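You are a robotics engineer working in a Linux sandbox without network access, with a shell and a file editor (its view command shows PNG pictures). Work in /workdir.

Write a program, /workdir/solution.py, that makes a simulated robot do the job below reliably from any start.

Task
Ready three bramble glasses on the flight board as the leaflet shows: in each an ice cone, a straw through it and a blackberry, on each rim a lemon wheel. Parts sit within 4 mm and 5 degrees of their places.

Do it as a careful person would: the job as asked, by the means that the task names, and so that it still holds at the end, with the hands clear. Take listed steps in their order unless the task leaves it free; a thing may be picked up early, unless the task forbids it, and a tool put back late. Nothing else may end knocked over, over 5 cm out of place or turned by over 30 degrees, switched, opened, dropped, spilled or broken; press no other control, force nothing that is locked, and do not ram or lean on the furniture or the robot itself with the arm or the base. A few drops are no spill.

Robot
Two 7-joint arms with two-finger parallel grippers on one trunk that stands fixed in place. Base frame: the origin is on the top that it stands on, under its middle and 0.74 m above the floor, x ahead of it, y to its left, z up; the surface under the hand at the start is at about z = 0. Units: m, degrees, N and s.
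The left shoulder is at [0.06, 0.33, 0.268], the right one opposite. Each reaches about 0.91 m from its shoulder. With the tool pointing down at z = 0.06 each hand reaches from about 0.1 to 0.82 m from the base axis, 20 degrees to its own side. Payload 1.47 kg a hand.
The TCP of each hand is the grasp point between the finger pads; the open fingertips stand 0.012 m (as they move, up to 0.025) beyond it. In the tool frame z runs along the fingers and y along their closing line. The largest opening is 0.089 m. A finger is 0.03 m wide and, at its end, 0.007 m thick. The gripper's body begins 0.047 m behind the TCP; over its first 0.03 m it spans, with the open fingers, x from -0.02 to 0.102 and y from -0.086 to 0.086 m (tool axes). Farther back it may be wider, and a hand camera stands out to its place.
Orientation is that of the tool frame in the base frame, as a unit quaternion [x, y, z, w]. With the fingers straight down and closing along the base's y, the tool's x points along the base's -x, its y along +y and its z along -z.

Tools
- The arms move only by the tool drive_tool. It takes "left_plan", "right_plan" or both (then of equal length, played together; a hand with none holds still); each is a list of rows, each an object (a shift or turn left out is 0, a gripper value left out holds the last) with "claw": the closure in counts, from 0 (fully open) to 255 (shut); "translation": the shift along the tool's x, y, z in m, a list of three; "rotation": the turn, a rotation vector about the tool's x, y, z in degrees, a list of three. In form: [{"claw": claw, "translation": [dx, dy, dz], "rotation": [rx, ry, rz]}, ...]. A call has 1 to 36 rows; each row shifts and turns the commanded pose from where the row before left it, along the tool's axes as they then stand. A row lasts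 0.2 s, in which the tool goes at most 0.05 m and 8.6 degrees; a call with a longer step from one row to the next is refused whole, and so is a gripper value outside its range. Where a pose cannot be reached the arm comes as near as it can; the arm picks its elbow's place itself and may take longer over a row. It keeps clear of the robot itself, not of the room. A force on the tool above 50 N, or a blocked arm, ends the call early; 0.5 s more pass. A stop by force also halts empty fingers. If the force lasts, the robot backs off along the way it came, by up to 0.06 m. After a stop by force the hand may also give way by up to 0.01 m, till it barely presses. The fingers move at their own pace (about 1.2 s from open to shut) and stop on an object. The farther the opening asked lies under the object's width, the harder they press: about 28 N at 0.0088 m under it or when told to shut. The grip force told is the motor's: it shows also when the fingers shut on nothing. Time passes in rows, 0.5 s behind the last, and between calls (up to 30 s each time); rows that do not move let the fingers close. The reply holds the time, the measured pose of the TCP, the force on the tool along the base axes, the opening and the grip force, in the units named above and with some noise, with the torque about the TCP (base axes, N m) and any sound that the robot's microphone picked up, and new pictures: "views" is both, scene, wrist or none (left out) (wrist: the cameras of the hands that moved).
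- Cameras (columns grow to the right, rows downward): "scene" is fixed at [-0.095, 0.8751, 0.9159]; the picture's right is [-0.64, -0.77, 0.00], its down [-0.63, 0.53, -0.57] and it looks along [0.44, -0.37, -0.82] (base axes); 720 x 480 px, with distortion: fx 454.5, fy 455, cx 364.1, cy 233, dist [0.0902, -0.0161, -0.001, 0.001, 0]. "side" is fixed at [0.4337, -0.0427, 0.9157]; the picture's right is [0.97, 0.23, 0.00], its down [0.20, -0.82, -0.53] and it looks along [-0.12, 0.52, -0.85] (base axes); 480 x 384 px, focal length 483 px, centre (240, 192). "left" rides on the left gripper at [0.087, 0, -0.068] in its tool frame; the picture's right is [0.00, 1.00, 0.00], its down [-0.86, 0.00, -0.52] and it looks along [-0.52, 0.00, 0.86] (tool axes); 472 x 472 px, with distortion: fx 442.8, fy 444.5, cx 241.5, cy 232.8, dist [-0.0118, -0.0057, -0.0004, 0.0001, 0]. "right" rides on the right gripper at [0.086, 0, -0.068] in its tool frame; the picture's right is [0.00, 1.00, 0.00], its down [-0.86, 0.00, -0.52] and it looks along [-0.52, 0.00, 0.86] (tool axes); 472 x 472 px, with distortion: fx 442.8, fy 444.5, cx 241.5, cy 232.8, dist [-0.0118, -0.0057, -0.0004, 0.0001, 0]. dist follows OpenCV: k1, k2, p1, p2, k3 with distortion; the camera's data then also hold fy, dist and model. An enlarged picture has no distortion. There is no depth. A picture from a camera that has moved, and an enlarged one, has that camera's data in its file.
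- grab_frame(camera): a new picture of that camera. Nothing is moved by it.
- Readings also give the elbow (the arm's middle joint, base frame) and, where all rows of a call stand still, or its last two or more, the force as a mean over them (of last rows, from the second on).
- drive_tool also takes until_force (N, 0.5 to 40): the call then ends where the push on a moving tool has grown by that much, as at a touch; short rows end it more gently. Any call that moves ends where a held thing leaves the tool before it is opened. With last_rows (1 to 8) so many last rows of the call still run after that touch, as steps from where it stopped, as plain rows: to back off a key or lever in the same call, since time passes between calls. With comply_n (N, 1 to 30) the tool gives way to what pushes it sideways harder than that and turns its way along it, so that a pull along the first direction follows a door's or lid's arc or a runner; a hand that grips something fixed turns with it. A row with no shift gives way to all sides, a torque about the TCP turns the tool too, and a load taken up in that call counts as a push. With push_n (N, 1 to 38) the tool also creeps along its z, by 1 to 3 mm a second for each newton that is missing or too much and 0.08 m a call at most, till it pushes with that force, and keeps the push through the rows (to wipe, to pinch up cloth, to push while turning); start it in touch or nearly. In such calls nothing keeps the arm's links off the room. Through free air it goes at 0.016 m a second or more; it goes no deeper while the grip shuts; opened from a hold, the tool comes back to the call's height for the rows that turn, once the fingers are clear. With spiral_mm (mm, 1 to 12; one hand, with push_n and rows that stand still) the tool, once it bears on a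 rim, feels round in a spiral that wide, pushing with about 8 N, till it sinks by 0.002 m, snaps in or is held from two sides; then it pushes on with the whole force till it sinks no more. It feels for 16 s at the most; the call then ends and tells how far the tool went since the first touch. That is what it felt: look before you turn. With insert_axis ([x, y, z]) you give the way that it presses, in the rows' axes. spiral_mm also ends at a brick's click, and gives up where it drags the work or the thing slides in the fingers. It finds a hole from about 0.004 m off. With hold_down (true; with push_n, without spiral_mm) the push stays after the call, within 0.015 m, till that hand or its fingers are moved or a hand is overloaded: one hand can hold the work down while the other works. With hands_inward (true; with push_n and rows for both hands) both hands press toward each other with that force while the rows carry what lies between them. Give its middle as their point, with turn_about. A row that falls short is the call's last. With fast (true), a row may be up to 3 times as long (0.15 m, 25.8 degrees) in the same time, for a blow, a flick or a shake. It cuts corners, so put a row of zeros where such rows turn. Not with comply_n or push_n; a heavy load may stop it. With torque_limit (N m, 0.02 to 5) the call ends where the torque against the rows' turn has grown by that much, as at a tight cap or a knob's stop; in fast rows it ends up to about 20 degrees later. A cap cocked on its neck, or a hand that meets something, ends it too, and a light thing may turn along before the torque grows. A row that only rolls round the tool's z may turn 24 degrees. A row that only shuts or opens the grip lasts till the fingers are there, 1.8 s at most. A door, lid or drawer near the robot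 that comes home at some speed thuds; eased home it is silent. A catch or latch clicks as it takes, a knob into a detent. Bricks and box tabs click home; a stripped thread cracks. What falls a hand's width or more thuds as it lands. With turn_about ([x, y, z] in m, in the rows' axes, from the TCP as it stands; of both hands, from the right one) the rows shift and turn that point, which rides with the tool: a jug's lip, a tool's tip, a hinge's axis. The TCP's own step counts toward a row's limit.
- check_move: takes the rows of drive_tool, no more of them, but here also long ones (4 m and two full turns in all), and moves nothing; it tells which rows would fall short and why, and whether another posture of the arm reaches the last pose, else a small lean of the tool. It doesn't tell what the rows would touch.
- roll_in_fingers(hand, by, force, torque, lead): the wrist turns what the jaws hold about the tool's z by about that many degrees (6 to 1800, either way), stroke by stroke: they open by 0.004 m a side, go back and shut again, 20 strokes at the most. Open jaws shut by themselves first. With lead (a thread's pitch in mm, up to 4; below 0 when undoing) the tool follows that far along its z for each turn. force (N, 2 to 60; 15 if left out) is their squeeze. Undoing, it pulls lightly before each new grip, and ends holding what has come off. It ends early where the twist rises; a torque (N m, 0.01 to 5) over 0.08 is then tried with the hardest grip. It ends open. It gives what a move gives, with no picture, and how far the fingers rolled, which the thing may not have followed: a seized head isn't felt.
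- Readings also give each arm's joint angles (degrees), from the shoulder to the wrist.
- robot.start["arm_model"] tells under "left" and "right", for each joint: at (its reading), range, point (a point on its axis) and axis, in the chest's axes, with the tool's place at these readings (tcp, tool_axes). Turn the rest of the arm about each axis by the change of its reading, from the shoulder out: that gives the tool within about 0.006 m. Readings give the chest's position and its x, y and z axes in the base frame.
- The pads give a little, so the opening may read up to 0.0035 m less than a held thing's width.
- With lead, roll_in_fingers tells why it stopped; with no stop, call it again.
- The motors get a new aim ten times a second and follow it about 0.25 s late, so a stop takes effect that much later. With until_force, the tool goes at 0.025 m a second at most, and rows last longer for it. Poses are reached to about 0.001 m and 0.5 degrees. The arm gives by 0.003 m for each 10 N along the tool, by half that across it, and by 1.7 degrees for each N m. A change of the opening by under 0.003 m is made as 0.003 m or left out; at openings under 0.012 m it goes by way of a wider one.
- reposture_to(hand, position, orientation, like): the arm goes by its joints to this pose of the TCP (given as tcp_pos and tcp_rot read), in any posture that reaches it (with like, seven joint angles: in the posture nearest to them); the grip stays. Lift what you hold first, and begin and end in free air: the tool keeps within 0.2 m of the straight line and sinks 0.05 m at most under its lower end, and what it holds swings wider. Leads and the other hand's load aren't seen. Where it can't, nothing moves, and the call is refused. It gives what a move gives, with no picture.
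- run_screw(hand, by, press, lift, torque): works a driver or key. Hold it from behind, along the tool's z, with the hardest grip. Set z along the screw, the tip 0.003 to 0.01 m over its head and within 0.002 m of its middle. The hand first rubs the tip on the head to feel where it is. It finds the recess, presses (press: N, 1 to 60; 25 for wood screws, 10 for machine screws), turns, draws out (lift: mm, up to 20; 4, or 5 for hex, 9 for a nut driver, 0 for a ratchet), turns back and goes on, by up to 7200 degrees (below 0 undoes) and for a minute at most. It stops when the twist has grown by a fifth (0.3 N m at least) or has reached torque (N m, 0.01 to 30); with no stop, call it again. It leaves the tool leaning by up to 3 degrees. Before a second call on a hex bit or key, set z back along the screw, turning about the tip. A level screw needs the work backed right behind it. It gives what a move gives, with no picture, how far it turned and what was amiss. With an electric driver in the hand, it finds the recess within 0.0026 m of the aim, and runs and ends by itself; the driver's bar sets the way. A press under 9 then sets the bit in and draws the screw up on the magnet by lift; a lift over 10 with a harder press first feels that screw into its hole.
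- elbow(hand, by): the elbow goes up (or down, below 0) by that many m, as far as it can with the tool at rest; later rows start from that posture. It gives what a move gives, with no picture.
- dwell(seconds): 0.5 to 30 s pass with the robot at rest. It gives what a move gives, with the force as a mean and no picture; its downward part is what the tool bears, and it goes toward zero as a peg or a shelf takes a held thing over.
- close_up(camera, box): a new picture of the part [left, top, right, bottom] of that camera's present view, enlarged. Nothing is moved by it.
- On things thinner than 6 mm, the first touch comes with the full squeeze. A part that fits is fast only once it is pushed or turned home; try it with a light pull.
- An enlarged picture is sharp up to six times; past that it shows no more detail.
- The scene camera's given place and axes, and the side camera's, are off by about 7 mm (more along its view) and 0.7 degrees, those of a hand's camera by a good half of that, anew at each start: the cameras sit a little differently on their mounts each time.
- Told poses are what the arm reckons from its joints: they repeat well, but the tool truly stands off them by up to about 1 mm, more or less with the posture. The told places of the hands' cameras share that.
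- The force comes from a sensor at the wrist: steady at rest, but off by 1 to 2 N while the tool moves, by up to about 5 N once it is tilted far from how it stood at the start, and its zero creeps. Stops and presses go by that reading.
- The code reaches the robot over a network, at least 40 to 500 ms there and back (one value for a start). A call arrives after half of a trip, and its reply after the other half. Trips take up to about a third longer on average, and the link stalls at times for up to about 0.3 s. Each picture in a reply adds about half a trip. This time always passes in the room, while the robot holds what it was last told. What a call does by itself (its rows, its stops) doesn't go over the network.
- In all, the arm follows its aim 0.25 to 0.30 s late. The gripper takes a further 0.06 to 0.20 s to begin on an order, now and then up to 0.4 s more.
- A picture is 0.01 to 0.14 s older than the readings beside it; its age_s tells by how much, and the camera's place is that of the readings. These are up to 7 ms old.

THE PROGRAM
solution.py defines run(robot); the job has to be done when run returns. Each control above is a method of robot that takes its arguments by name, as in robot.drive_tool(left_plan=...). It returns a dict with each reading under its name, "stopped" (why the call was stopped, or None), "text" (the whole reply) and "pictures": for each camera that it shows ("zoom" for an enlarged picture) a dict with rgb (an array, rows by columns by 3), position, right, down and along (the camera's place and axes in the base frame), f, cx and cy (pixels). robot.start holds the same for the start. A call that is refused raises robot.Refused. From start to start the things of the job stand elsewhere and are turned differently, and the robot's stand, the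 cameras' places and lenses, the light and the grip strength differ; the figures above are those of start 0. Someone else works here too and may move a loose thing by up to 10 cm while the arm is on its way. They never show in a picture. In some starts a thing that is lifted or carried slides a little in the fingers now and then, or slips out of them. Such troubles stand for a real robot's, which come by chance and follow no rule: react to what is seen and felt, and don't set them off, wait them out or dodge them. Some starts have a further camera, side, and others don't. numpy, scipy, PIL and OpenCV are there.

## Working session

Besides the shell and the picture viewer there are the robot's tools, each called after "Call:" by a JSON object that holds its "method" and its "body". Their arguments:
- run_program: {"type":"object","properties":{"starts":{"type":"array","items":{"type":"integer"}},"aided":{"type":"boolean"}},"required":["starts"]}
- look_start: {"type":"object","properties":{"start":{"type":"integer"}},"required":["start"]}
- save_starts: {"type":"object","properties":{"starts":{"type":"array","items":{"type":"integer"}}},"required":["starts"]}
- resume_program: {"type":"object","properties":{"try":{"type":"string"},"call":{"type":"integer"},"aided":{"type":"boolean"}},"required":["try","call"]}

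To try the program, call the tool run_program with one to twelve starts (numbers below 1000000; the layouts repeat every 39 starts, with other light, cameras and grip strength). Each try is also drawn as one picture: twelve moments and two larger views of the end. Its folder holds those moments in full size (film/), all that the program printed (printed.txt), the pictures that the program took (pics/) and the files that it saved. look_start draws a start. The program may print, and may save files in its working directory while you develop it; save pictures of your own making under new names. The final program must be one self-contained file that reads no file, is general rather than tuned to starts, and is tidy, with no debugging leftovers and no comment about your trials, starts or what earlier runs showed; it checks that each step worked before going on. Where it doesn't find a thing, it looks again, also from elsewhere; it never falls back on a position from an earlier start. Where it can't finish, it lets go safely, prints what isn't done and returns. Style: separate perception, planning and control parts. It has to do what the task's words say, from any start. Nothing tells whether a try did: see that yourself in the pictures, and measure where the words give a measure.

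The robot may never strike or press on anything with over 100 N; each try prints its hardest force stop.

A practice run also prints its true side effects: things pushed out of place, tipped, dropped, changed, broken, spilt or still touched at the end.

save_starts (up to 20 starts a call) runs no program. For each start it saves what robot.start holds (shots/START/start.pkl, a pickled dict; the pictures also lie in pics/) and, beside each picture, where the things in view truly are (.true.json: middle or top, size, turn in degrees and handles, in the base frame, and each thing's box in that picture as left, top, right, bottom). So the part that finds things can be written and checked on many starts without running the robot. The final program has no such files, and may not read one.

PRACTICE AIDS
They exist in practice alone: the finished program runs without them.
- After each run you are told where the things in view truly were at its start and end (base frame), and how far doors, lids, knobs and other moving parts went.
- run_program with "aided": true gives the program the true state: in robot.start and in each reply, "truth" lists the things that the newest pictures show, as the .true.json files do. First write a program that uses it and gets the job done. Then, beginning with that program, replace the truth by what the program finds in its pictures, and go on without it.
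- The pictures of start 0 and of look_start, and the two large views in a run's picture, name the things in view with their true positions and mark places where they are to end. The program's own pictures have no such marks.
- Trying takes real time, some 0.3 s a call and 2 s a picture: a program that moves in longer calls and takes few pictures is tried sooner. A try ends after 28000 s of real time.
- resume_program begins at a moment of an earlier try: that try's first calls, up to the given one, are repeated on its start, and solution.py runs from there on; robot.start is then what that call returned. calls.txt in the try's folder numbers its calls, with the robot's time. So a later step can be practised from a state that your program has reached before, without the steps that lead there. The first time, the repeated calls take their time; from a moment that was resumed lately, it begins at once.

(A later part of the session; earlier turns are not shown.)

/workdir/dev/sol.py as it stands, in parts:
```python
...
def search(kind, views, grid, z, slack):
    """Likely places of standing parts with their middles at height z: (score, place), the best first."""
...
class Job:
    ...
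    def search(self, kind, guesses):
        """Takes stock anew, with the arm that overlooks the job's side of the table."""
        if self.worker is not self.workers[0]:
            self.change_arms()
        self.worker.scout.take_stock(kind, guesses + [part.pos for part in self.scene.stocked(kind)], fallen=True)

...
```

Call:
{"method": "run_program", "body": {"starts": [43,2,7,12], "aided": true}}

```text
start 43: the program ran to its end; ended at 427 s after 322 calls; force stops 0; side effects: none; picture: runs/064_start43/film.png
truly, at the start (base frame, m): flight board middle [0.169, 0.519, 0.009], turned -162.0 degrees; serving glass middle [0.188, 0.879, 0.048], turned -179.0 degrees; ice cone middle [0.226, 0.24, 0.054], turned -93.0 degrees; purple straw middle [0.141, 0.104, 0.088], turned -106.0 degrees; garnish blackberry middle [0.401, 0.458, 0.013], turned -5.0 degrees; lemon wheel middle [0.408, 0.645, 0.032], turned 2.0 degrees; serving glass middle [0.338, 0.745, 0.048], turned -42.0 degrees; ice cone middle [0.316, 0.235, 0.054], turned -23.0 degrees; purple straw middle [0.184, 0.091, 0.088], turned -106.0 degrees; garnish blackberry middle [0.406, 0.412, 0.013], turned 4.0 degrees; lemon wheel middle [0.41, 0.6, 0.032], turned 2.0 degrees; serving glass middle [0.392, 0.874, 0.048], turned 80.0 degrees; ice cone middle [0.406, 0.231, 0.054], turned 47.0 degrees; purple straw middle [0.227, 0.078, 0.088], turned -106.0 degrees; garnish blackberry middle [0.41, 0.366, 0.013], turned 13.0 degrees; lemon wheel middle [0.412, 0.555, 0.032], turned 2.0 degrees
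truly, at the end (base frame, m): flight board middle [0.169, 0.519, 0.009], turned -162.0 degrees; serving glass middle [0.188, 0.879, 0.048], turned -179.0 degrees; ice cone middle [0.226, 0.24, 0.054], turned -93.0 degrees; purple straw middle [0.141, 0.104, 0.088], turned -106.0 degrees; garnish blackberry middle [0.402, 0.458, 0.013], turned -4.0 degrees; lemon wheel middle [0.408, 0.645, 0.032], turned 2.0 degrees; serving glass middle [0.338, 0.745, 0.048], turned -42.0 degrees; ice cone middle [0.316, 0.235, 0.054], turned -23.0 degrees; purple straw middle [0.184, 0.091, 0.088], turned -106.0 degrees; garnish blackberry middle [0.405, 0.412, 0.013], turned 6.0 degrees; lemon wheel middle [0.41, 0.6, 0.032], turned 2.0 degrees; serving glass middle [0.392, 0.874, 0.048], turned 80.0 degrees; ice cone middle [0.406, 0.231, 0.054], turned 47.0 degrees; purple straw middle [0.227, 0.078, 0.088], turned -106.0 degrees; garnish blackberry middle [0.41, 0.366, 0.013], turned 11.0 degrees; lemon wheel middle [0.412, 0.555, 0.032], turned 2.0 degrees
23.0>23.1:0.1 22.5>22.8:0.5 22.0>22.1:0.8 21.5>21.8:0.9 21.0>21.1:2.2 20.5>21.1:2.2 20.0>21.1:2.5 19.5>20.7:2.3 19.0>20.4:3.3 18.5>19.7:3.5 18.0>19.7:2.9 17.5>19.0:4.0 17.0>18.7:4.2
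23.0>23.5:0.0 22.5>22.4:0.1 22.0>22.4:0.1 21.5>22.1:1.2 21.0>21.8:1.4 20.5>21.1:1.9 20.0>21.1:2.2 19.5>20.7:2.5 19.0>20.4:3.6 18.5>20.1:3.9 18.0>19.7:4.2
23.0>23.1:0.1 22.5>22.4:0.7 22.0>22.4:0.2 21.5>22.1:0.9 21.0>21.8:1.0 20.5>21.1:1.9 20.0>21.1:2.4 19.5>20.7:2.5 19.0>20.4:3.9 18.5>20.1:4.3

start 2: the program crashed; ended at 188 s after 128 calls; force stops 0; side effects: fl berry2 is still touched; picture: runs/064_start2/film.png
truly, at the start (base frame, m): flight board middle [0.338, 0.025, 0.009], turned -88.0 degrees; serving glass middle [0.36, 0.261, 0.048], turned -167.0 degrees; ice cone middle [0.23, -0.215, 0.054], turned -92.0 degrees; purple straw middle [0.289, -0.354, 0.088], turned -100.0 degrees; garnish blackberry middle [0.463, -0.021, 0.013], turned -12.0 degrees; lemon wheel middle [0.446, 0.151, 0.032], turned 15.0 degrees; serving glass middle [0.55, 0.354, 0.048], turned -52.0 degrees; ice cone middle [0.32, -0.217, 0.054], turned -22.0 degrees; purple straw middle [0.334, -0.362, 0.088], turned -100.0 degrees; garnish blackberry middle [0.462, -0.067, 0.013], turned -3.0 degrees; lemon wheel middle [0.458, 0.108, 0.032], turned 15.0 degrees; serving glass middle [0.285, 0.387, 0.048], turned 8.0 degrees; ice cone middle [0.41, -0.22, 0.054], turned 48.0 degrees; purple straw middle [0.378, -0.369, 0.088], turned -100.0 degrees; garnish blackberry middle [0.46, -0.113, 0.013], turned 6.0 degrees; lemon wheel middle [0.469, 0.064, 0.032], turned 15.0 degrees
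truly, at the end (base frame, m): flight board middle [0.338, 0.025, 0.009], turned -88.0 degrees; serving glass middle [0.36, 0.261, 0.048], turned -167.0 degrees; ice cone middle [0.23, -0.215, 0.054], turned -92.0 degrees; purple straw middle [0.289, -0.354, 0.088], turned -100.0 degrees; garnish blackberry middle [0.463, -0.021, 0.013], turned -12.0 degrees; lemon wheel middle [0.446, 0.151, 0.032], turned 15.0 degrees; serving glass middle [0.55, 0.354, 0.048], turned -52.0 degrees; ice cone middle [0.32, -0.217, 0.054], turned -22.0 degrees; purple straw middle [0.334, -0.362, 0.088], turned -100.0 degrees; garnish blackberry middle [0.462, -0.067, 0.013], turned -3.0 degrees; lemon wheel middle [0.458, 0.108, 0.032], turned 15.0 degrees; serving glass middle [0.285, 0.387, 0.048], turned 8.0 degrees; ice cone middle [0.41, -0.22, 0.054], turned 48.0 degrees; purple straw middle [0.378, -0.369, 0.088], turned -100.0 degrees; garnish blackberry middle [0.459, -0.112, 0.013], turned 3.0 degrees; lemon wheel middle [0.469, 0.064, 0.032], turned 15.0 degrees
Traceback (most recent call last):
  File "solution.py", line 2859, in run
    hand.set_opening(ask/1000+.006); hand.set_opening(ask/1000); m=mean(); out.append('%.1f>%.1f:%.1f'%(ask,m[2]*1000,m[0]))
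                                     ~~~~~~~~~~~~~~~~^^^^^^^^^^
  File "solution.py", line 1858, in set_opening
    self.drive([{"claw": self.claw(opening)}])
    ~~~~~~~~~~^^^^^^^^^^^^^^^^^^^^^^^^^^^^^^^^
  File "solution.py", line 1788, in drive
    stopped = self.rig.call("drive_tool", **plan, **options)["stopped"]
              ~~~~~~~~~~~~~^^^^^^^^^^^^^^^^^^^^^^^^^^^^^^^^^
  File "solution.py", line 2730, in call
    try: r=_call(self,control,**a)
           ~~~~~^^^^^^^^^^^^^^^^^^
  File "solution.py", line 1746, in call
    raise Dropped
<run_path>.Dropped: a part has slipped out of the fingers

start 7: the program crashed; ended at 161 s after 117 calls; force stops 0; side effects: fl berry2 is still touched; picture: runs/064_start7/film.png
truly, at the start (base frame, m): flight board middle [0.121, 0.592, 0.009], turned 103.0 degrees; serving glass middle [0.097, 0.833, 0.048], turned -92.0 degrees; ice cone middle [0.198, 0.331, 0.054], turned -92.0 degrees; purple straw middle [0.255, 0.178, 0.088], turned -86.0 degrees; garnish blackberry middle [0.324, 0.622, 0.013], turned -1.0 degrees; lemon wheel middle [0.421, 0.762, 0.032], turned 2.0 degrees; serving glass middle [0.329, 0.727, 0.048], turned 76.0 degrees; ice cone middle [0.288, 0.327, 0.054], turned -22.0 degrees; purple straw middle [0.3, 0.181, 0.088], turned -86.0 degrees; garnish blackberry middle [0.331, 0.577, 0.013], turned 8.0 degrees; lemon wheel middle [0.422, 0.717, 0.032], turned 2.0 degrees; serving glass middle [0.374, 0.857, 0.048], turned -124.0 degrees; ice cone middle [0.378, 0.324, 0.054], turned 48.0 degrees; purple straw middle [0.345, 0.184, 0.088], turned -86.0 degrees; garnish blackberry middle [0.338, 0.531, 0.013], turned 17.0 degrees; lemon wheel middle [0.424, 0.672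, 0.032], turned 2.0 degrees
truly, at the end (base frame, m): flight board middle [0.121, 0.592, 0.009], turned 103.0 degrees; serving glass middle [0.097, 0.833, 0.048], turned -92.0 degrees; ice cone middle [0.198, 0.331, 0.054], turned -92.0 degrees; purple straw middle [0.255, 0.178, 0.088], turned -86.0 degrees; garnish blackberry middle [0.323, 0.622, 0.013], turned -1.0 degrees; lemon wheel middle [0.421, 0.762, 0.032], turned 2.0 degrees; serving glass middle [0.329, 0.727, 0.048], turned 76.0 degrees; ice cone middle [0.288, 0.327, 0.054], turned -22.0 degrees; purple straw middle [0.3, 0.181, 0.088], turned -86.0 degrees; garnish blackberry middle [0.331, 0.577, 0.013], turned 8.0 degrees; lemon wheel middle [0.422, 0.717, 0.032], turned 2.0 degrees; serving glass middle [0.374, 0.857, 0.048], turned -124.0 degrees; ice cone middle [0.378, 0.324, 0.054], turned 48.0 degrees; purple straw middle [0.345, 0.184, 0.088], turned -86.0 degrees; garnish blackberry middle [0.338, 0.531, 0.013], turned 16.0 degrees; lemon wheel middle [0.424, 0.672, 0.032], turned 2.0 degrees
Traceback (most recent call last):
  File "solution.py", line 2859, in run
    hand.set_opening(ask/1000+.006); hand.set_opening(ask/1000); m=mean(); out.append('%.1f>%.1f:%.1f'%(ask,m[2]*1000,m[0]))
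                                     ~~~~~~~~~~~~~~~~^^^^^^^^^^
  File "solution.py", line 1858, in set_opening
    self.drive([{"claw": self.claw(opening)}])
    ~~~~~~~~~~^^^^^^^^^^^^^^^^^^^^^^^^^^^^^^^^
  File "solution.py", line 1788, in drive
    stopped = self.rig.call("drive_tool", **plan, **options)["stopped"]
              ~~~~~~~~~~~~~^^^^^^^^^^^^^^^^^^^^^^^^^^^^^^^^^
  File "solution.py", line 2730, in call
    try: r=_call(self,control,**a)
           ~~~~~^^^^^^^^^^^^^^^^^^
  File "solution.py", line 1746, in call
    raise Dropped
<run_path>.Dropped: a part has slipped out of the fingers

start 12: the program ran to its end; ended at 427 s after 346 calls; force stops 0; side effects: none; picture: runs/064_start12/film.png
truly, at the start (base frame, m): flight board middle [0.18, 0.104, 0.009], turned 97.0 degrees; serving glass middle [0.238, 0.383, 0.048], turned 102.0 degrees; ice cone middle [0.277, -0.166, 0.054], turned -96.0 degrees; purple straw middle [0.227, -0.313, 0.088], turned -91.0 degrees; garnish blackberry middle [0.453, 0.106, 0.013], turned 15.0 degrees; lemon wheel middle [0.484, 0.278, 0.032], turned -6.0 degrees; serving glass middle [0.336, 0.167, 0.048], turned 33.0 degrees; ice cone middle [0.367, -0.175, 0.054], turned -26.0 degrees; purple straw middle [0.272, -0.314, 0.088], turned -91.0 degrees; garnish blackberry middle [0.472, 0.064, 0.013], turned 24.0 degrees; lemon wheel middle [0.48, 0.234, 0.032], turned -6.0 degrees; serving glass middle [0.489, 0.414, 0.048], turned 165.0 degrees; ice cone middle [0.456, -0.185, 0.054], turned 44.0 degrees; purple straw middle [0.317, -0.316, 0.088], turned -91.0 degrees; garnish blackberry middle [0.491, 0.022, 0.013], turned 33.0 degrees; lemon wheel middle [0.475, 0.189, 0.032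], turned -6.0 degrees
truly, at the end (base frame, m): flight board middle [0.18, 0.104, 0.009], turned 97.0 degrees; serving glass middle [0.238, 0.383, 0.048], turned 102.0 degrees; ice cone middle [0.277, -0.166, 0.054], turned -96.0 degrees; purple straw middle [0.227, -0.313, 0.088], turned -91.0 degrees; garnish blackberry middle [0.453, 0.105, 0.013], turned 11.0 degrees; lemon wheel middle [0.484, 0.278, 0.032], turned -6.0 degrees; serving glass middle [0.336, 0.167, 0.048], turned 33.0 degrees; ice cone middle [0.367, -0.175, 0.054], turned -26.0 degrees; purple straw middle [0.272, -0.314, 0.088], turned -91.0 degrees; garnish blackberry middle [0.472, 0.062, 0.013], turned 23.0 degrees; lemon wheel middle [0.48, 0.234, 0.032], turned -6.0 degrees; serving glass middle [0.489, 0.414, 0.048], turned 165.0 degrees; ice cone middle [0.456, -0.185, 0.054], turned 44.0 degrees; purple straw middle [0.317, -0.316, 0.088], turned -91.0 degrees; garnish blackberry middle [0.491, 0.022, 0.013], turned 29.0 degrees; lemon wheel middle [0.475, 0.189, 0.032], turned -6.0 degrees
23.0>23.0:0.1 22.5>22.3:0.4 22.0>22.3:0.3 21.5>22.0:0.9 21.0>21.6:1.5 20.5>21.6:2.2 20.0>21.2:2.4 19.5>20.9:3.7 19.0>20.9:3.0 18.5>20.2:3.7 18.0>19.4:3.8 17.5>19.1:4.4
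23.0>22.7:0.2 22.5>22.7:0.0 22.0>22.0:0.7 21.5>21.6:1.4 21.0>21.6:1.8 20.5>21.2:2.2 20.0>21.2:2.5 19.5>21.2:2.5 19.0>20.5:3.9 18.5>20.2:4.2
23.0>22.7:0.1 22.5>22.7:0.1 22.0>21.6:0.0 21.5>21.6:0.1 21.0>20.9:0.1 20.5>20.9:0.1 20.0>19.4:0.1 19.5>19.4:0.0 19.0>18.7:0.2 18.5>18.7:0.1 18.0>18.4:1.0 17.5>18.0:1.7 17.0>17.6:2.1 16.5>17.6:2.5 16.0>17.6:2.7 15.5>17.3:3.7
```

```bash
cd /workdir && tail -4 runs/064_start2/log.txt | cut -c1-160; tail -3 runs/064_start7/log.txt| cut -c1-160; tail -3 runs/064_start7/calls.txt; for r in runs/0[123]*; do n=$(cat $r/printed.txt 2>/dev/null| wc -l); [ $n -gt 0 ] && echo "$r $n: $(head -c 260 $r/printed.txt | tr '\n' '|')"; done | grep -i "run.*0[23]" | cut -c1-300 | head -24; grep -n "BERRY: Grip" parts_bak*/35* parts_bak*/*.py 2>/dev/null | cut -c1-200 | sort -u | head
```

```text
  82   v32 approach standing blackberry q 0.70 sh 1.00 moved [-0.2  0.1  0. ] tilt 0.0 ERR [-0.6  0.7  0. ] tilt 0 yaw -2
  86   v33 approach standing blackberry q 0.63 sh 1.00 moved [-0.1  0.3  0. ] tilt 0.0 ERR [-0.7  1.   0. ] tilt 0 yaw -3
  90   feel False [-0.5  0.5 -0.6] [ 0.1 -0.3 -0.1] lean -0
 104    DROPPED drive_tool stopped in row 1 (left hand): the held t [ 458.8 -111.7   33.6]
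  69   v27 approach standing blackberry q 0.63 sh 1.00 moved [ 0.4 -0.2  0. ] tilt 0.0 ERR [-0.3  0.8  0. ] tilt 0 yaw -1
  73   feel False [-0.4  0.1 -0.6] [-0.1  0.   0. ] lean -0
  89    DROPPED drive_tool stopped in row 1 (left hand): the held t [337.5 531.9  33.9]
115 157.7 s dwell
116 158.8 s drive_tool
117 160.7 s drive_tool
runs/036_start2 28: start 149.8 stopped in row 5 (left hand): the force on the tool changed by as much as was asked; the commanded pose now lies on the row's line, as far along as the tool got [0.3349 0.134  0.1008] [-0.2 -0.2 -3.7] [ 0.03 -0.02  0.  ] 80.9|dwell 151.0 None [0.33
runs/037_start2 18: start 762.2 None [ 0.4615 -0.1164  0.0326] [ 0.2  0.  -0.6] 31.7 0.1|[([0.462, -0.067, 0.013], -3.0, 0), ([0.46, -0.113, 0.013], 6.0, 0)]|roll 767.8 None [ 0.462  -0.1162  0.033 ] [ 0.3 -0.1 -0.5] 15.8 0.0|608, 0.0, -0.002]|right_wrist_force: [0.0, -0.6, 0.2]|
parts_bak_049/35_handling.py:26:    BERRY: Grip(0.0, 0.004, 0.036, (), 0.45, (0.0165, 0.0229), 0.026, (0.09, 0.028), (0.06, 0.012),
parts_bak_053/35_handling.py:26:    BERRY: Grip(0.0, 0.004, 0.036, (), 0.45, (0.0165, 0.0229), 0.026, (0.09, 0.028), (0.06, 0.012),
parts_bak_054/35_handling.py:26:    BERRY: Grip(0.0, 0.004, 0.036, (), 0.45, (0.0165, 0.0229), 0.026, (0.09, 0.028), (0.06, 0.012),
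parts_bak_057/35_handling.py:26:    BERRY: Grip(0.0, 0.004, 0.036, (), 0.45, (0.0165, 0.0229), 0.026, (0.09, 0.028), (0.06, 0.012),
parts_bak_060/35_handling.py:26:    BERRY: Grip(0.0, 0.004, 0.036, (), 0.45, (0.0165, 0.0229), 0.026, (0.09, 0.028), (0.06, 0.012),
```

```bash
cd /workdir && for r in runs/01[4-9]* runs/02* runs/03*; do g=$(grep -h "BERRY: Grip" $r/solution.py 2>/dev/null | head -1 | cut -c12-100); c=$(grep -hE "closed (1[6-9]|2[0-3])\.[0-9] mm" $r/log.txt 2>/dev/null | awk '{print $3":"$5}' | tr '\n' ' '); echo "${r#runs/} $g | $c"; done | cut -c1-260; cat runs/037_start2/printed.txt | cut -c1-200 | tail -14
```

```text
014_start1 Grip(0.0, 0.004, 0.032, 0.018, (0.0185, 0.025), 0.028, 0.09, 0.06, (0, -15, 15, -30, 30)) | 
014_start35 Grip(0.0, 0.004, 0.032, 0.018, (0.0185, 0.025), 0.028, 0.09, 0.06, (0, -15, 15, -30, 30)) | 
015_start35 Grip(0.0, 0.004, 0.032, 0.018, (0.0185, 0.025), 0.028, 0.09, 0.06, (0, -15, 15, -30, 30)) | 
016_start2 Grip(0.0, 0.004, 0.032, 0.018, (0.0185, 0.025), 0.028, 0.09, 0.06, (0, -15, 15, -30, 30)) | 
016_start35 Grip(0.0, 0.004, 0.032, 0.018, (0.0185, 0.025), 0.028, 0.09, 0.06, (0, -15, 15, -30, 30)) | 
016_start4 Grip(0.0, 0.004, 0.032, 0.018, (0.0185, 0.025), 0.028, 0.09, 0.06, (0, -15, 15, -30, 30)) | 
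016_start7 Grip(0.0, 0.004, 0.032, 0.018, (0.0185, 0.025), 0.028, 0.09, 0.06, (0, -15, 15, -30, 30)) | 
017_start2 Grip(0.0, 0.004, 0.032, 0.018, (0.0185, 0.025), 0.028, 0.09, 0.06, (0, -15, 15, -30, 30)) | 
018_start2 Grip(0.0, 0.004, 0.032, 0.018, (0.0185, 0.025), 0.028, 0.09, 0.06, (0, -15, 15, -30, 30)) | 
019_start2 Grip(0.0, 0.004, 0.032, 0.018, (0.0185, 0.025), 0.028, 0.09, 0.06, (0, -15, 15, -30, 30)) | 
020_start2 Grip(0.0, 0.004, 0.032, 0.018, (0.0185, 0.025), 0.028, 0.09, 0.06, (0, -15, 15, -30, 30)) | 
021_start2 Grip(0.0, 0.004, 0.032, 0.018, (0.0185, 0.025), 0.028, 0.09, 0.06, (0, -15, 15, -30, 30)) | 
022_start2 Grip(0.0, 0.004, 0.032, 0.018, (0.0185, 0.025), 0.028, 0.09, 0.06, (0, -15, 15, -30, 30)) | 
023_start2 Grip(0.0, 0.004, 0.032, 0.018, (0.0185, 0.025), 0.028, 0.09, 0.06, (0, -15, 15, -30, 30)) | 
024_start2 Grip(0.0, 0.004, 0.032, 0.018, (0.0185, 0.025), 0.028, 0.09, 0.06, (0, -15, 15, -30, 30)) | 
025_start12 Grip(0.0, 0.004, 0.032, 0.018, (0.0185, 0.025), 0.028, 0.09, 0.06, (0, -15, 15, -30, 30)) | 
025_start22 Grip(0.0, 0.004, 0.032, 0.018, (0.0185, 0.025), 0.028, 0.09, 0.06, (0, -15, 15, -30, 30)) | 
025_start42 Grip(0.0, 0.004, 0.032, 0.018, (0.0185, 0.025), 0.028, 0.09, 0.06, (0, -15, 15, -30, 30)) | 
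025_start6 Grip(0.0, 0.004, 0.032, 0.018, (0.0185, 0.025), 0.028, 0.09, 0.06, (0, -15, 15, -30, 30)) | 
026_start1 Grip(0.0, 0.004, 0.032, tuple(np.arange(0.0222, 0.016, -0.0007)), 1.3, (0.016, 0.025), 0. | 21.5:1.5 21.5:1.4 21.1:7.5 
026_start2 Grip(0.0, 0.004, 0.032, tuple(np.arange(0.0222, 0.016, -0.0007)), 1.3, (0.016, 0.025), 0. | 22.1:1.5 19.1:15.1 22.1:1.6 
027_start2 Grip(0.0, 0.004, 0.032, tuple(np.arange(0.0222, 0.016, -0.0007)), 1.3, (0.016, 0.025), 0. | 
028_start2 Grip(0.0, 0.004, 0.032, tuple(np.arange(0.0222, 0.016, -0.0007)), 1.3, (0.016, 0.025), 0. | 
029_start2 Grip(0.0, 0.004, 0.032, tuple(np.arange(0.0222, 0.016, -0.0007)), 1.3, (0.016, 0.025), 0. | 
030_start2 Grip(0.0, 0.004, 0.032, tuple(np.arange(0.0222, 0.016, -0.0007)), 1.3, (0.016, 0.025), 0. | 
031_start2 Grip(0.0, 0.004, 0.032, tuple(np.arange(0.0222, 0.016, -0.0007)), 1.3, (0.016, 0.025), 0. | 
032_start3 Grip(0.0, 0.004, 0.032, tuple(np.arange(0.0222, 0.016, -0.0007)), 1.3, (0.016, 0.025), 0. | 
033_start3 Grip(0.0, 0.004, 0.032, tuple(np.arange(0.0222, 0.016, -0.0007)), 1.3, (0.016, 0.025), 0. | 
034_start3 Grip(0.0, 0.004, 0.032, tuple(np.arange(0.0222, 0.016, -0.0007)), 1.3, (0.016, 0.025), 0. | 
035_start1 Grip(0.0, 0.004, 0.032, tuple(np.arange(0.0222, 0.016, -0.0007)), 1.3, (0.016, 0.025), 0. | 
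036_start2 Grip(0.0, 0.004, 0.032, tuple(np.arange(0.0222, 0.016, -0.0007)), 1.3, (0.016, 0.025), 0. | 
037_start2 Grip(0.0, 0.004, 0.032, tuple(np.arange(0.0222, 0.016, -0.0007)), 1.3, (0.016, 0.025), 0. | 
038_start1 Grip(0.0, 0.004, 0.036, (), 0.45, (0.0165, 0.0229), 0.028, (0.09, 0.028), (0.06, 0.012), | 23.0:1.0 23.0:0.9 22.6:1.3 
038_start2 Grip(0.0, 0.004, 0.036, (), 0.45, (0.0165, 0.0229), 0.028, (0.09, 0.028), (0.06, 0.012), | 22.8:0.7 22.1:0.7 22.4:1.2 
038_start5 Grip(0.0, 0.004, 0.036, (), 0.45, (0.0165, 0.0229), 0.028, (0.09, 0.028), (0.06, 0.012), | 22.4:0.7 22.8:0.5 23.1:0.9 
038_start8 Grip(0.0, 0.004, 0.036, (), 0.45, (0.0165, 0.0229), 0.028, (0.09, 0.028), (0.06, 0.012), | 22.8:1.2 23.2:1.2 22.8:1.4 
039_start1 Grip(0.0, 0.004, 0.036, (), 0.45, (0.0165, 0.0229), 0.028, (0.09, 0.028), (0.06, 0.012), | 23.0:1.2 22.6:0.5 23.8:18.7 22.6:0.9 22.6:0.9 22.6:0.5 22.2:0.8 22.6:0.9 22.6:0.7 
039_start8 Grip(0.0, 0.004, 0.036, (), 0.45, (0.0165, 0.0229), 0.028, (0.09, 0.028), (0.06, 0.012), | 23.2:0.7 22.4:0.8 22.4:0.8 22.8:0.9 22.8:1.0 22.8:1.5 22.8:1.1 
right_wrist_force: [0.0, -0.6, 0.2]
right_mean force: [0.04, -0.58, 0.11]
right_moment: [0.1, 0.0, 0.01]
right_opening: 0.0888
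right_finger_force: 0.1
right_joint angles: [-72.1, -19.9, -2.3, 110.0, -0.6, 90.1, 0.6]
right_elbow: [0.043, -0.283, 0.561]
chest position: [0.0, 0.0, 0.2681]
chest axes: [[1.0, 0.0, 0.0], [0.0, 1.0, 0.0], [0.0, 0.0, 1.0]]
fingers rolled: -6.0
strokes: 1
[([0.462, -0.067, 0.013], -3.0, 0), ([0.461, -0.112, 0.013], 15.0, 0)]
up 769.0 None [ 0.4626 -0.1215  0.0527] [ 0.4  0.  -1. ] 15.8 0.0
[([0.462, -0.067, 0.013], -3.0, 0), ([0.461, -0.112, 0.013], 15.0, 0)]
```

```bash
cd /workdir && grep -B6 -A3 -E "closed (21.1|19.1) mm" runs/026*/log.txt | cut -d- -f2- | cut -c1-150; sed -n '/def close_on/,/^    def /p' runs/026_start2/solution.py; for r in runs/02[89]* runs/03[0-5]*; do echo "## $r $(wc -l < $r/log.txt)"; grep -E "[0-9]:[0-9]| N" $r/log.txt | tail -3 | cut -c1-330; done
```

```text
1042   v279 take_stock standing blackberry q 0.33 sh 1.00 UNCONFIRMED moved [-0.2 -0.   0. ] tilt 0.0 ERR [-52.8 115.5 -69. ] tilt 38 yaw 73
1042 stock blackberry [[412.0, 267.0, 13.0], [392.0, 357.0, 13.0]]
1045   travel cost 3.2 take
1049   v280 take standing blackberry q 0.54 sh 1.00 moved [-0.9 -1.2  0. ] tilt 0.0 ERR [-1.1 -0.6  0. ] tilt 0 yaw 8
1053   v281 take standing blackberry q 0.35 sh 1.00 moved [0.1 0.1 0. ] tilt 0.0 ERR [-1.1 -0.5  0. ] tilt 0 yaw 10
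1057   feel True [ 0.5 -0.2  1.8] [-0.1 -0.7  1.2] lean -30
30
1061   v282 take gripped blackberry q 0.36 sh 0.71 moved [ 1.  -0.9  0. ] tilt 0.0 ERR [ 0.9 -1.4  0. ] tilt 1 yaw 9
1062    DROPPED drive_tool stopped in row 1 (left hand): the held t [388.8 345.3  39.5]
1062   SETBACK in take Dropped the part has slipped out of the fingers
-
 626   v133 put standing blackberry q 0.65 sh 1.00 moved [-1.1  0.1  0. ] tilt 0.0 ERR [0.6 1.1 1. ] tilt 35 yaw 5
 626 == blackberry -1 t=743
 630   travel cost 3.8 take
 634   v134 take standing blackberry q 0.62 sh 1.00 moved [ 0.2 -0.3  0. ] tilt 0.0 ERR [0.4 1.7 0. ] tilt 0 yaw -4
 638   v135 take standing blackberry q 0.60 sh 1.00 moved [-0.1  0.8  0. ] tilt 0.0 ERR [0.3 2.5 0. ] tilt 0 yaw 4
 642   feel False [ 0.1 -0.5 -0.6] [ 0.2  0.  -0.6] lean 15
runs/026_start2/log.txt: 645   closed 19.1 mm 15.1 N lean 15
 646   v136 take gripped blackberry q 0.53 sh 0.66 moved [3. 1. 0.] tilt 0.0 ERR [2.3 2.5 0. ] tilt 0 yaw 4
 647    DROPPED drive_tool stopped in row 1 (left hand): the held t [ 462.2 -116.    40.3]
 647   SETBACK in take Dropped the part has slipped out of the fingers
    def close_on(self, asks, enough):
        """Asks for one opening after the other till the squeeze is enough, so that soft parts are not dented."""
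        for count, ask in enumerate(asks):
            if count:
                self.set_opening(max(ask + 0.006, 0.013))   # small changes of the opening are not carried out
            self.set_opening(ask)
            if self.squeeze >= enough:
                return

    def reposture(self, posture):
## runs/028_start2 21
## runs/029_start2 17
## runs/030_start2 6
## runs/031_start2 3
## runs/032_start3 
## runs/033_start3 42
## runs/034_start3 12
## runs/035_start1 8bash: runs/032_start3/log.txt: No such file or directory
grep: runs/032_start3/log.txt: No such file or directory
```

```bash
cd /workdir && for r in runs/028* runs/029* runs/030* runs/031* runs/033* runs/034* runs/035*; do echo "## $r"; tail -9 $r/log.txt | cut -c1-250; done
```

```text
## runs/028_start2
200 19.2 18.8/0.0N 18.8/0.1N 18.8/0.0N d18.8/0.0
201 18.8 18.8/0.0N 18.8/0.1N 18.8/0.0N d18.8/0.0
202 18.5 18.2/0.0N 18.2/0.2N 18.2/0.0N d18.2/0.0
203 18.1 18.2/0.1N 18.2/0.0N 18.2/0.2N d18.2/0.0
204 17.8 18.2/0.1N 18.2/0.0N 18.2/0.0N d18.2/0.0
206 17.1 16.8/0.0N 16.8/0.0N 16.8/0.0N d16.8/0.1
209 16.0 16.5/1.2N 16.5/0.1N 15.8/1.0N d15.8/1.5
212 15.0 15.5/0.9N 15.5/1.5N 15.5/2.3N d15.5/2.0
193 21.6 21.5/0.2N 21.5/0.0N 21.5/0.1N d21.5/0.1
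## runs/029_start2
177 23.8 22.4 22.4 22.4 21.5 21.5 21.5 20.5 20.5 20.5 19.5 19.5 27.7
178 23.8 22.4 22.4 22.4 21.5 21.5 21.5 20.5 20.5 20.5 19.5 19.5 26.4
179 23.8 22.4 22.4 22.4 21.5 21.5 21.5 20.5 20.5 20.5 19.5 19.5 26.4
180 23.8 22.4 22.4 22.4 21.5 21.5 21.5 20.5 20.5 20.5 19.5 19.5 26.4
ramp 23.8 23.8 23.8 23.8 23.8 23.8 20.5 20.5 20.5 20.5 20.5 20.5
ramp2 22.4 22.1 23.1 21.5 21.5 21.5 21.5 20.5 20.5 20.5 19.5 19.5
float 23.8 22.4 22.4 22.4 21.5 21.5 20.5 20.5 20.5 19.5 19.5 19.5
from below 23.8 22.4 22.4 22.4 21.5 21.5 21.5 20.5 20.5 20.5 19.5 19.5
steps 29.7 26.4 26.4 26.4 26.4 23.8 23.8 23.8 23.8 23.8 23.8 23.8 23.8 23.8 23.8 20.5 20.5 20.5 20.5 20.5 20.5 20.5 20.5 17.5 17.5 17.5
## runs/030_start2
106.5 31.08>30.7/0.1 29.77>30.4/0.2 29.51>29.7/1.0 29.25>29.7/0.4 28.99>29.7/1.4 28.73>29.0/1.6 28.47>29.0/2.8 28.21>29.0/2.6 27.95>29.0/2.0 27.68>29.0/4.6 27.42>29.7/4.5 27.16>29.7/4.0 26.90>29.7/4.6 26.64>29.7/6.3 26.38>29.7/21.1
107.0 29.51>29.7/0.1 29.25>29.0/0.9 28.73>29.0/0.0 28.47>29.0/1.7 28.21>29.0/2.1 27.95>29.0/2.6 27.68>29.0/1.9 27.42>29.0/3.9 27.16>29.0/4.2 26.90>29.0/4.0 26.64>29.0/4.5 26.38>28.7/6.1
108.1 29.51>29.7/0.0 29.25>29.0/0.5 28.73>29.0/0.1 28.21>28.7/0.0 27.95>28.7/2.1 27.68>28.7/2.0 27.42>28.7/2.5 27.16>28.7/4.3 26.90>28.7/4.1 26.64>28.7/4.1 26.38>28.7/4.1
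108.6 29.51>29.7/0.0 28.47>28.7/0.0 28.21>28.4/1.1 27.95>28.4/2.6 27.68>28.4/2.3 27.42>28.7/2.7 27.16>28.7/2.9 26.90>28.7/3.8 26.64>28.7/4.7 26.38>28.7/4.3
109.6 28.21>28.4/0.0 27.95>28.4/1.2 27.68>28.4/2.2 27.42>28.4/1.8 27.16>28.4/2.1 26.90>28.4/2.1 26.64>28.4/4.2 26.38>28.4/5.0
109.6 28.99>29.0/0.1 27.95>28.4/0.1 27.68>28.4/1.3 27.42>28.1/1.6 27.16>28.1/1.6 26.90>28.1/2.2 26.64>28.1/2.8 26.38>28.1/3.7
## runs/031_start2
22.36>22.8/0.1 22.22>22.1/0.5 22.08>22.4/0.9 21.94>22.8/0.9 21.80>22.1/0.8 21.66>22.4/1.0 21.52>22.1/0.7 21.38>22.4/0.6 21.24>20.1/11.4
17.90>18.5/0.0 17.76>17.5/0.3 17.20>17.5/0.1 17.06>17.2/1.0 16.92>17.5/1.1 16.78>17.2/1.3 16.65>17.5/1.2 16.51>17.2/1.1 16.37>16.8/1.4 16.23>14.9/16.9
14.83>15.2/0.0 14.70>14.5/0.8 14.56>14.5/0.5 14.28>14.9/0.1 14.14>14.5/1.0 14.00>14.5/0.4 13.86>13.9/0.9 13.72>14.5/1.0 13.58>13.9/1.2 13.44>13.9/1.9 13.30>13.5/2.5 13.16>13.5/1.8 13.02>13.5/2.4 12.88>13.5/2.6 12.75>13.5/2.0 12.61>13.5/2.2 12.47>13.5
## runs/033_start3
seq (33,) 32.3 0.46
seq (32.6,) 32.3 0.46
seq (33.4,) 32.3 0.46
seq (33, 31, 29) 28.0 0.90
seq (30, 27.5, 25) 24.8 0.90
seq (20, 30) 30.1 0.90
seq (20, 30, 20, 30) 30.1 0.04
seq (10, 30) 30.1 0.04
seq (0, 0, 30) 30.1 0.90
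## runs/034_start3
(34.2,) 0.16 | 35.2>0.16 35.2>0.16 35.2>0.16 35.2>0.16 35.2>0.16
(30, 28) 0.74 | 27.5>0.74 27.5>0.74 27.5>0.74 27.5>0.74 27.5>0.74
(30.3, 28.4, 26.7) 0.49 | 26.4>0.45 26.4>0.50 28.5>0.50 28.5>0.50 28.5>0.50
(29.6, 27.3) 0.22 | 27.2>0.22 27.2>0.22 27.2>0.22 27.2>0.22 27.2>0.22
(25, 36) 0.45 | 36.0>0.10 36.0>0.10 36.0>0.91 36.0>0.91 36.0>0.91
(44, 26) 0.82 | 25.9>0.82 25.9>0.82 25.6>0.74 25.6>0.74 25.6>0.74
(26, 36, 26, 36) 0.74 | 35.5>0.49 35.5>0.49 35.5>0.49 35.5>0.49 36.5>0.29
(34, 36, 34, 36, 33) 0.74 | 32.8>0.70 32.8>0.70 32.8>0.70 32.8>0.70 32.8>0.70
(28.5, 26.5, 28.5) 0.22 | 29.1>0.16 29.1>0.16 29.1>0.16 29.1>0.16 29.1>0.16
## runs/035_start1
(25, 36) 0.0002 0.25 | 36.3>0.30 35.9>0.10 36.3>0.30 35.5>0.70 35.5>0.70 35.5>0.70 35.5>0.50 35.5>0.70
(60, 30) 0.0002 0.70 | 29.6>0.75 29.6>0.75 29.6>0.75 29.6>0.75 29.6>0.75 29.6>0.75 29.6>0.75 29.6>0.75
(0, 32) 0.0002 0.15 | 32.0>0.85 32.0>0.85 32.0>0.85 32.0>0.85 32.0>0.85 32.0>0.85 32.0>0.85 32.0>0.85
(26, 36, 26, 36, 26, 36) 0.0002 0.25 | 35.9>0.90 35.9>0.10 35.5>0.50 36.3>0.30 35.9>0.90 36.3>0.30 35.9>0.10 35.9>0.10
(26, 36, 26, 36, 26, 36) 0 0.25 | 36.3>0.30 36.3>0.30 36.3>0.30 35.5>0.50 35.9>0.10 35.5>0.70 36.3>0.30 36.3>0.30
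(25.5, 36.3, 26.2, 35.1, 27.7, 33) 0 0.25 | 33.1>0.31 33.1>0.31 33.1>0.31 33.1>0.31 33.1>0.10 33.1>0.31 33.1>0.31 33.1>0.31
(88.8, 30) 0.0002 0.75 | 29.6>0.75 30.4>0.55 29.6>0.45 29.6>0.75 30.0>0.85 30.8>0.75 30.4>0.55 29.6>0.45
(7,) 0 0.75 | 7.4>0.51 7.0>0.15 5.9>0.15 6.2>0.25 6.6>0.85 7.4>0.75 7.4>0.75 7.4>0.55
```

```bash
cd /workdir && for r in 031_start2 030_start2; do n=$(grep -n "^def run" runs/$r/solution.py | tail -1 | cut -d: -f1); tail -n +$n runs/$r/solution.py | cut -c1-220; done; tail -22 runs/031_start2/calls.txt | head -0; sed -n '/def set_opening/,/^    def /p' runs/031_start2/solution.py; head -12 runs/028_start2/log.txt | cut -c1-100
```

```text
def run(robot):
    log=open('log.txt','w')
    def claw(*cs):
        r=robot.drive_tool(left_plan=[{'claw':float(c)} for c in cs]); 
        if r['stopped']: r=robot.drive_tool(left_plan=[{'claw':float(c)} for c in cs]); out.append('!')
        return r['left_opening']*1000,r['left_finger_force']
    out=[]; last=''
    for c in np.arange(190,222,.4):
        claw(c-18); o,f=claw(c); s='%.2f>%.1f/%.1f'%(88.8*(1-c/255),o,f)
        if f>.25: out+=[last,s] if last else [s]; last=''
        else: last=s
        if f>5: print(*out,file=log,flush=True); out=[]
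    print(*out,file=log,flush=True)
def run(robot):
    log=open('log.txt','w')
    def claw(*cs):
        r=robot.drive_tool(left_plan=[{'claw':float(c)} for c in cs]); return r['left_opening']*1000,r['left_finger_force']
    for dz in range(6):
        out=[]; first=162
        for c in np.arange(first,180,.75):
            claw(145); o,f=claw(c)
            if f>.25 or len(out)==0: out.append('%.2f>%.1f/%.1f'%(88.8*(1-c/255),o,f))
            else: out[-1:]=['%.2f>%.1f/%.1f'%(88.8*(1-c/255),o,f)]
            if f>8: break
        claw(145); r=robot.drive_tool(left_plan=[{'translation':[0,0,-.0007]}])
        print('%.1f'%(r['left_tcp_pos'][2]*1000),*out,file=log,flush=True)
    def set_opening(self, opening):
        claw = int(round(255 * (1 - np.clip(opening / FULL_OPENING, 0, 1))))
        self.drive([{"claw": claw}])

    def close_on(self, asks, enough):
203 18.1 19.5/4.7N 18.8/2.0N 28.1/0.1N! d18.8/1.7
203 18.1 18.8/0.6N! 17.5/0.1N 17.5/0.1N d17.5/0.1
200 19.2 18.8/0.0N 18.8/0.0N 18.8/0.0N d18.8/0.1
206 17.1 16.8/0.1N 16.8/0.1N 16.8/0.1N d16.8/0.0
209 16.0 16.5/1.0N 16.5/0.9N 15.8/1.6N d15.8/1.2
193 21.6 22.1/0.1N 22.1/0.0N 22.1/0.1N d22.1/0.1
194 21.2 20.8/0.1N 20.8/0.1N 20.8/0.1N d20.8/0.1
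195 20.9 20.8/0.1N 20.8/0.1N 20.8/0.1N d20.8/0.0
196 20.5 20.1/0.0N 20.1/0.0N 20.1/0.1N d20.1/0.1
197 20.2 20.1/0.0N 20.1/0.1N 20.1/0.1N d20.1/0.0
198 19.8 20.1/0.1N 20.1/0.1N 20.1/0.1N d20.1/0.0
199 19.5 20.1/0.1N 20.1/0.1N 20.1/0.1N d20.1/0.0
```

```bash
cd /workdir && python3 - <<'E'
import glob,re
from collections import Counter
W=[];S=[]
for d in sorted(glob.glob('runs/0[4-6]*')):
    try: L=open(d+'/log.txt').read().split('\n')
    except: continue
    cur=''; last=0
    for i,l in enumerate(L):
        if ' == ' in l: cur=l
        m=re.search(r'closed (\d+\.\d) mm (\d+\.\d) N lean (-?\d+)$',l)
        if m and float(m[1])<10:
            n=int(l[:5])-int(L[i-1][:5])
            (W if 'wheel' in cur else S).append((float(m[2]),float(m[1]),n))
for X in W,S:
    print(len(X),sorted(Counter(round(x[0]*2)/2 if x[0]<6 else round(x[0]) for x in X).items())); print(sorted(Counter(x[2] for x in X).items()), sorted(Counter(round(x[1]) for x in X).items()))
E
```

```text
117 [(1.0, 2), (1.5, 6), (2.0, 17), (2.5, 40), (3.0, 38), (3.5, 5), (4.0, 1), (4.5, 2), (5.0, 1), (21, 2), (22, 3)]
[(1, 17), (3, 69), (5, 28), (7, 3)] [(4, 1), (5, 2), (6, 2), (7, 112)]
113 [(2.0, 5), (2.5, 10), (3.0, 11), (3.5, 7), (4.0, 17), (4.5, 22), (5.0, 29), (5.5, 5), (10, 1), (14, 1), (16, 1), (19, 1), (21, 1), (23, 1), (25, 1)]
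[(1, 49), (3, 63), (4, 1)] [(0, 1), (4, 2), (5, 7), (6, 102), (7, 1)]
```

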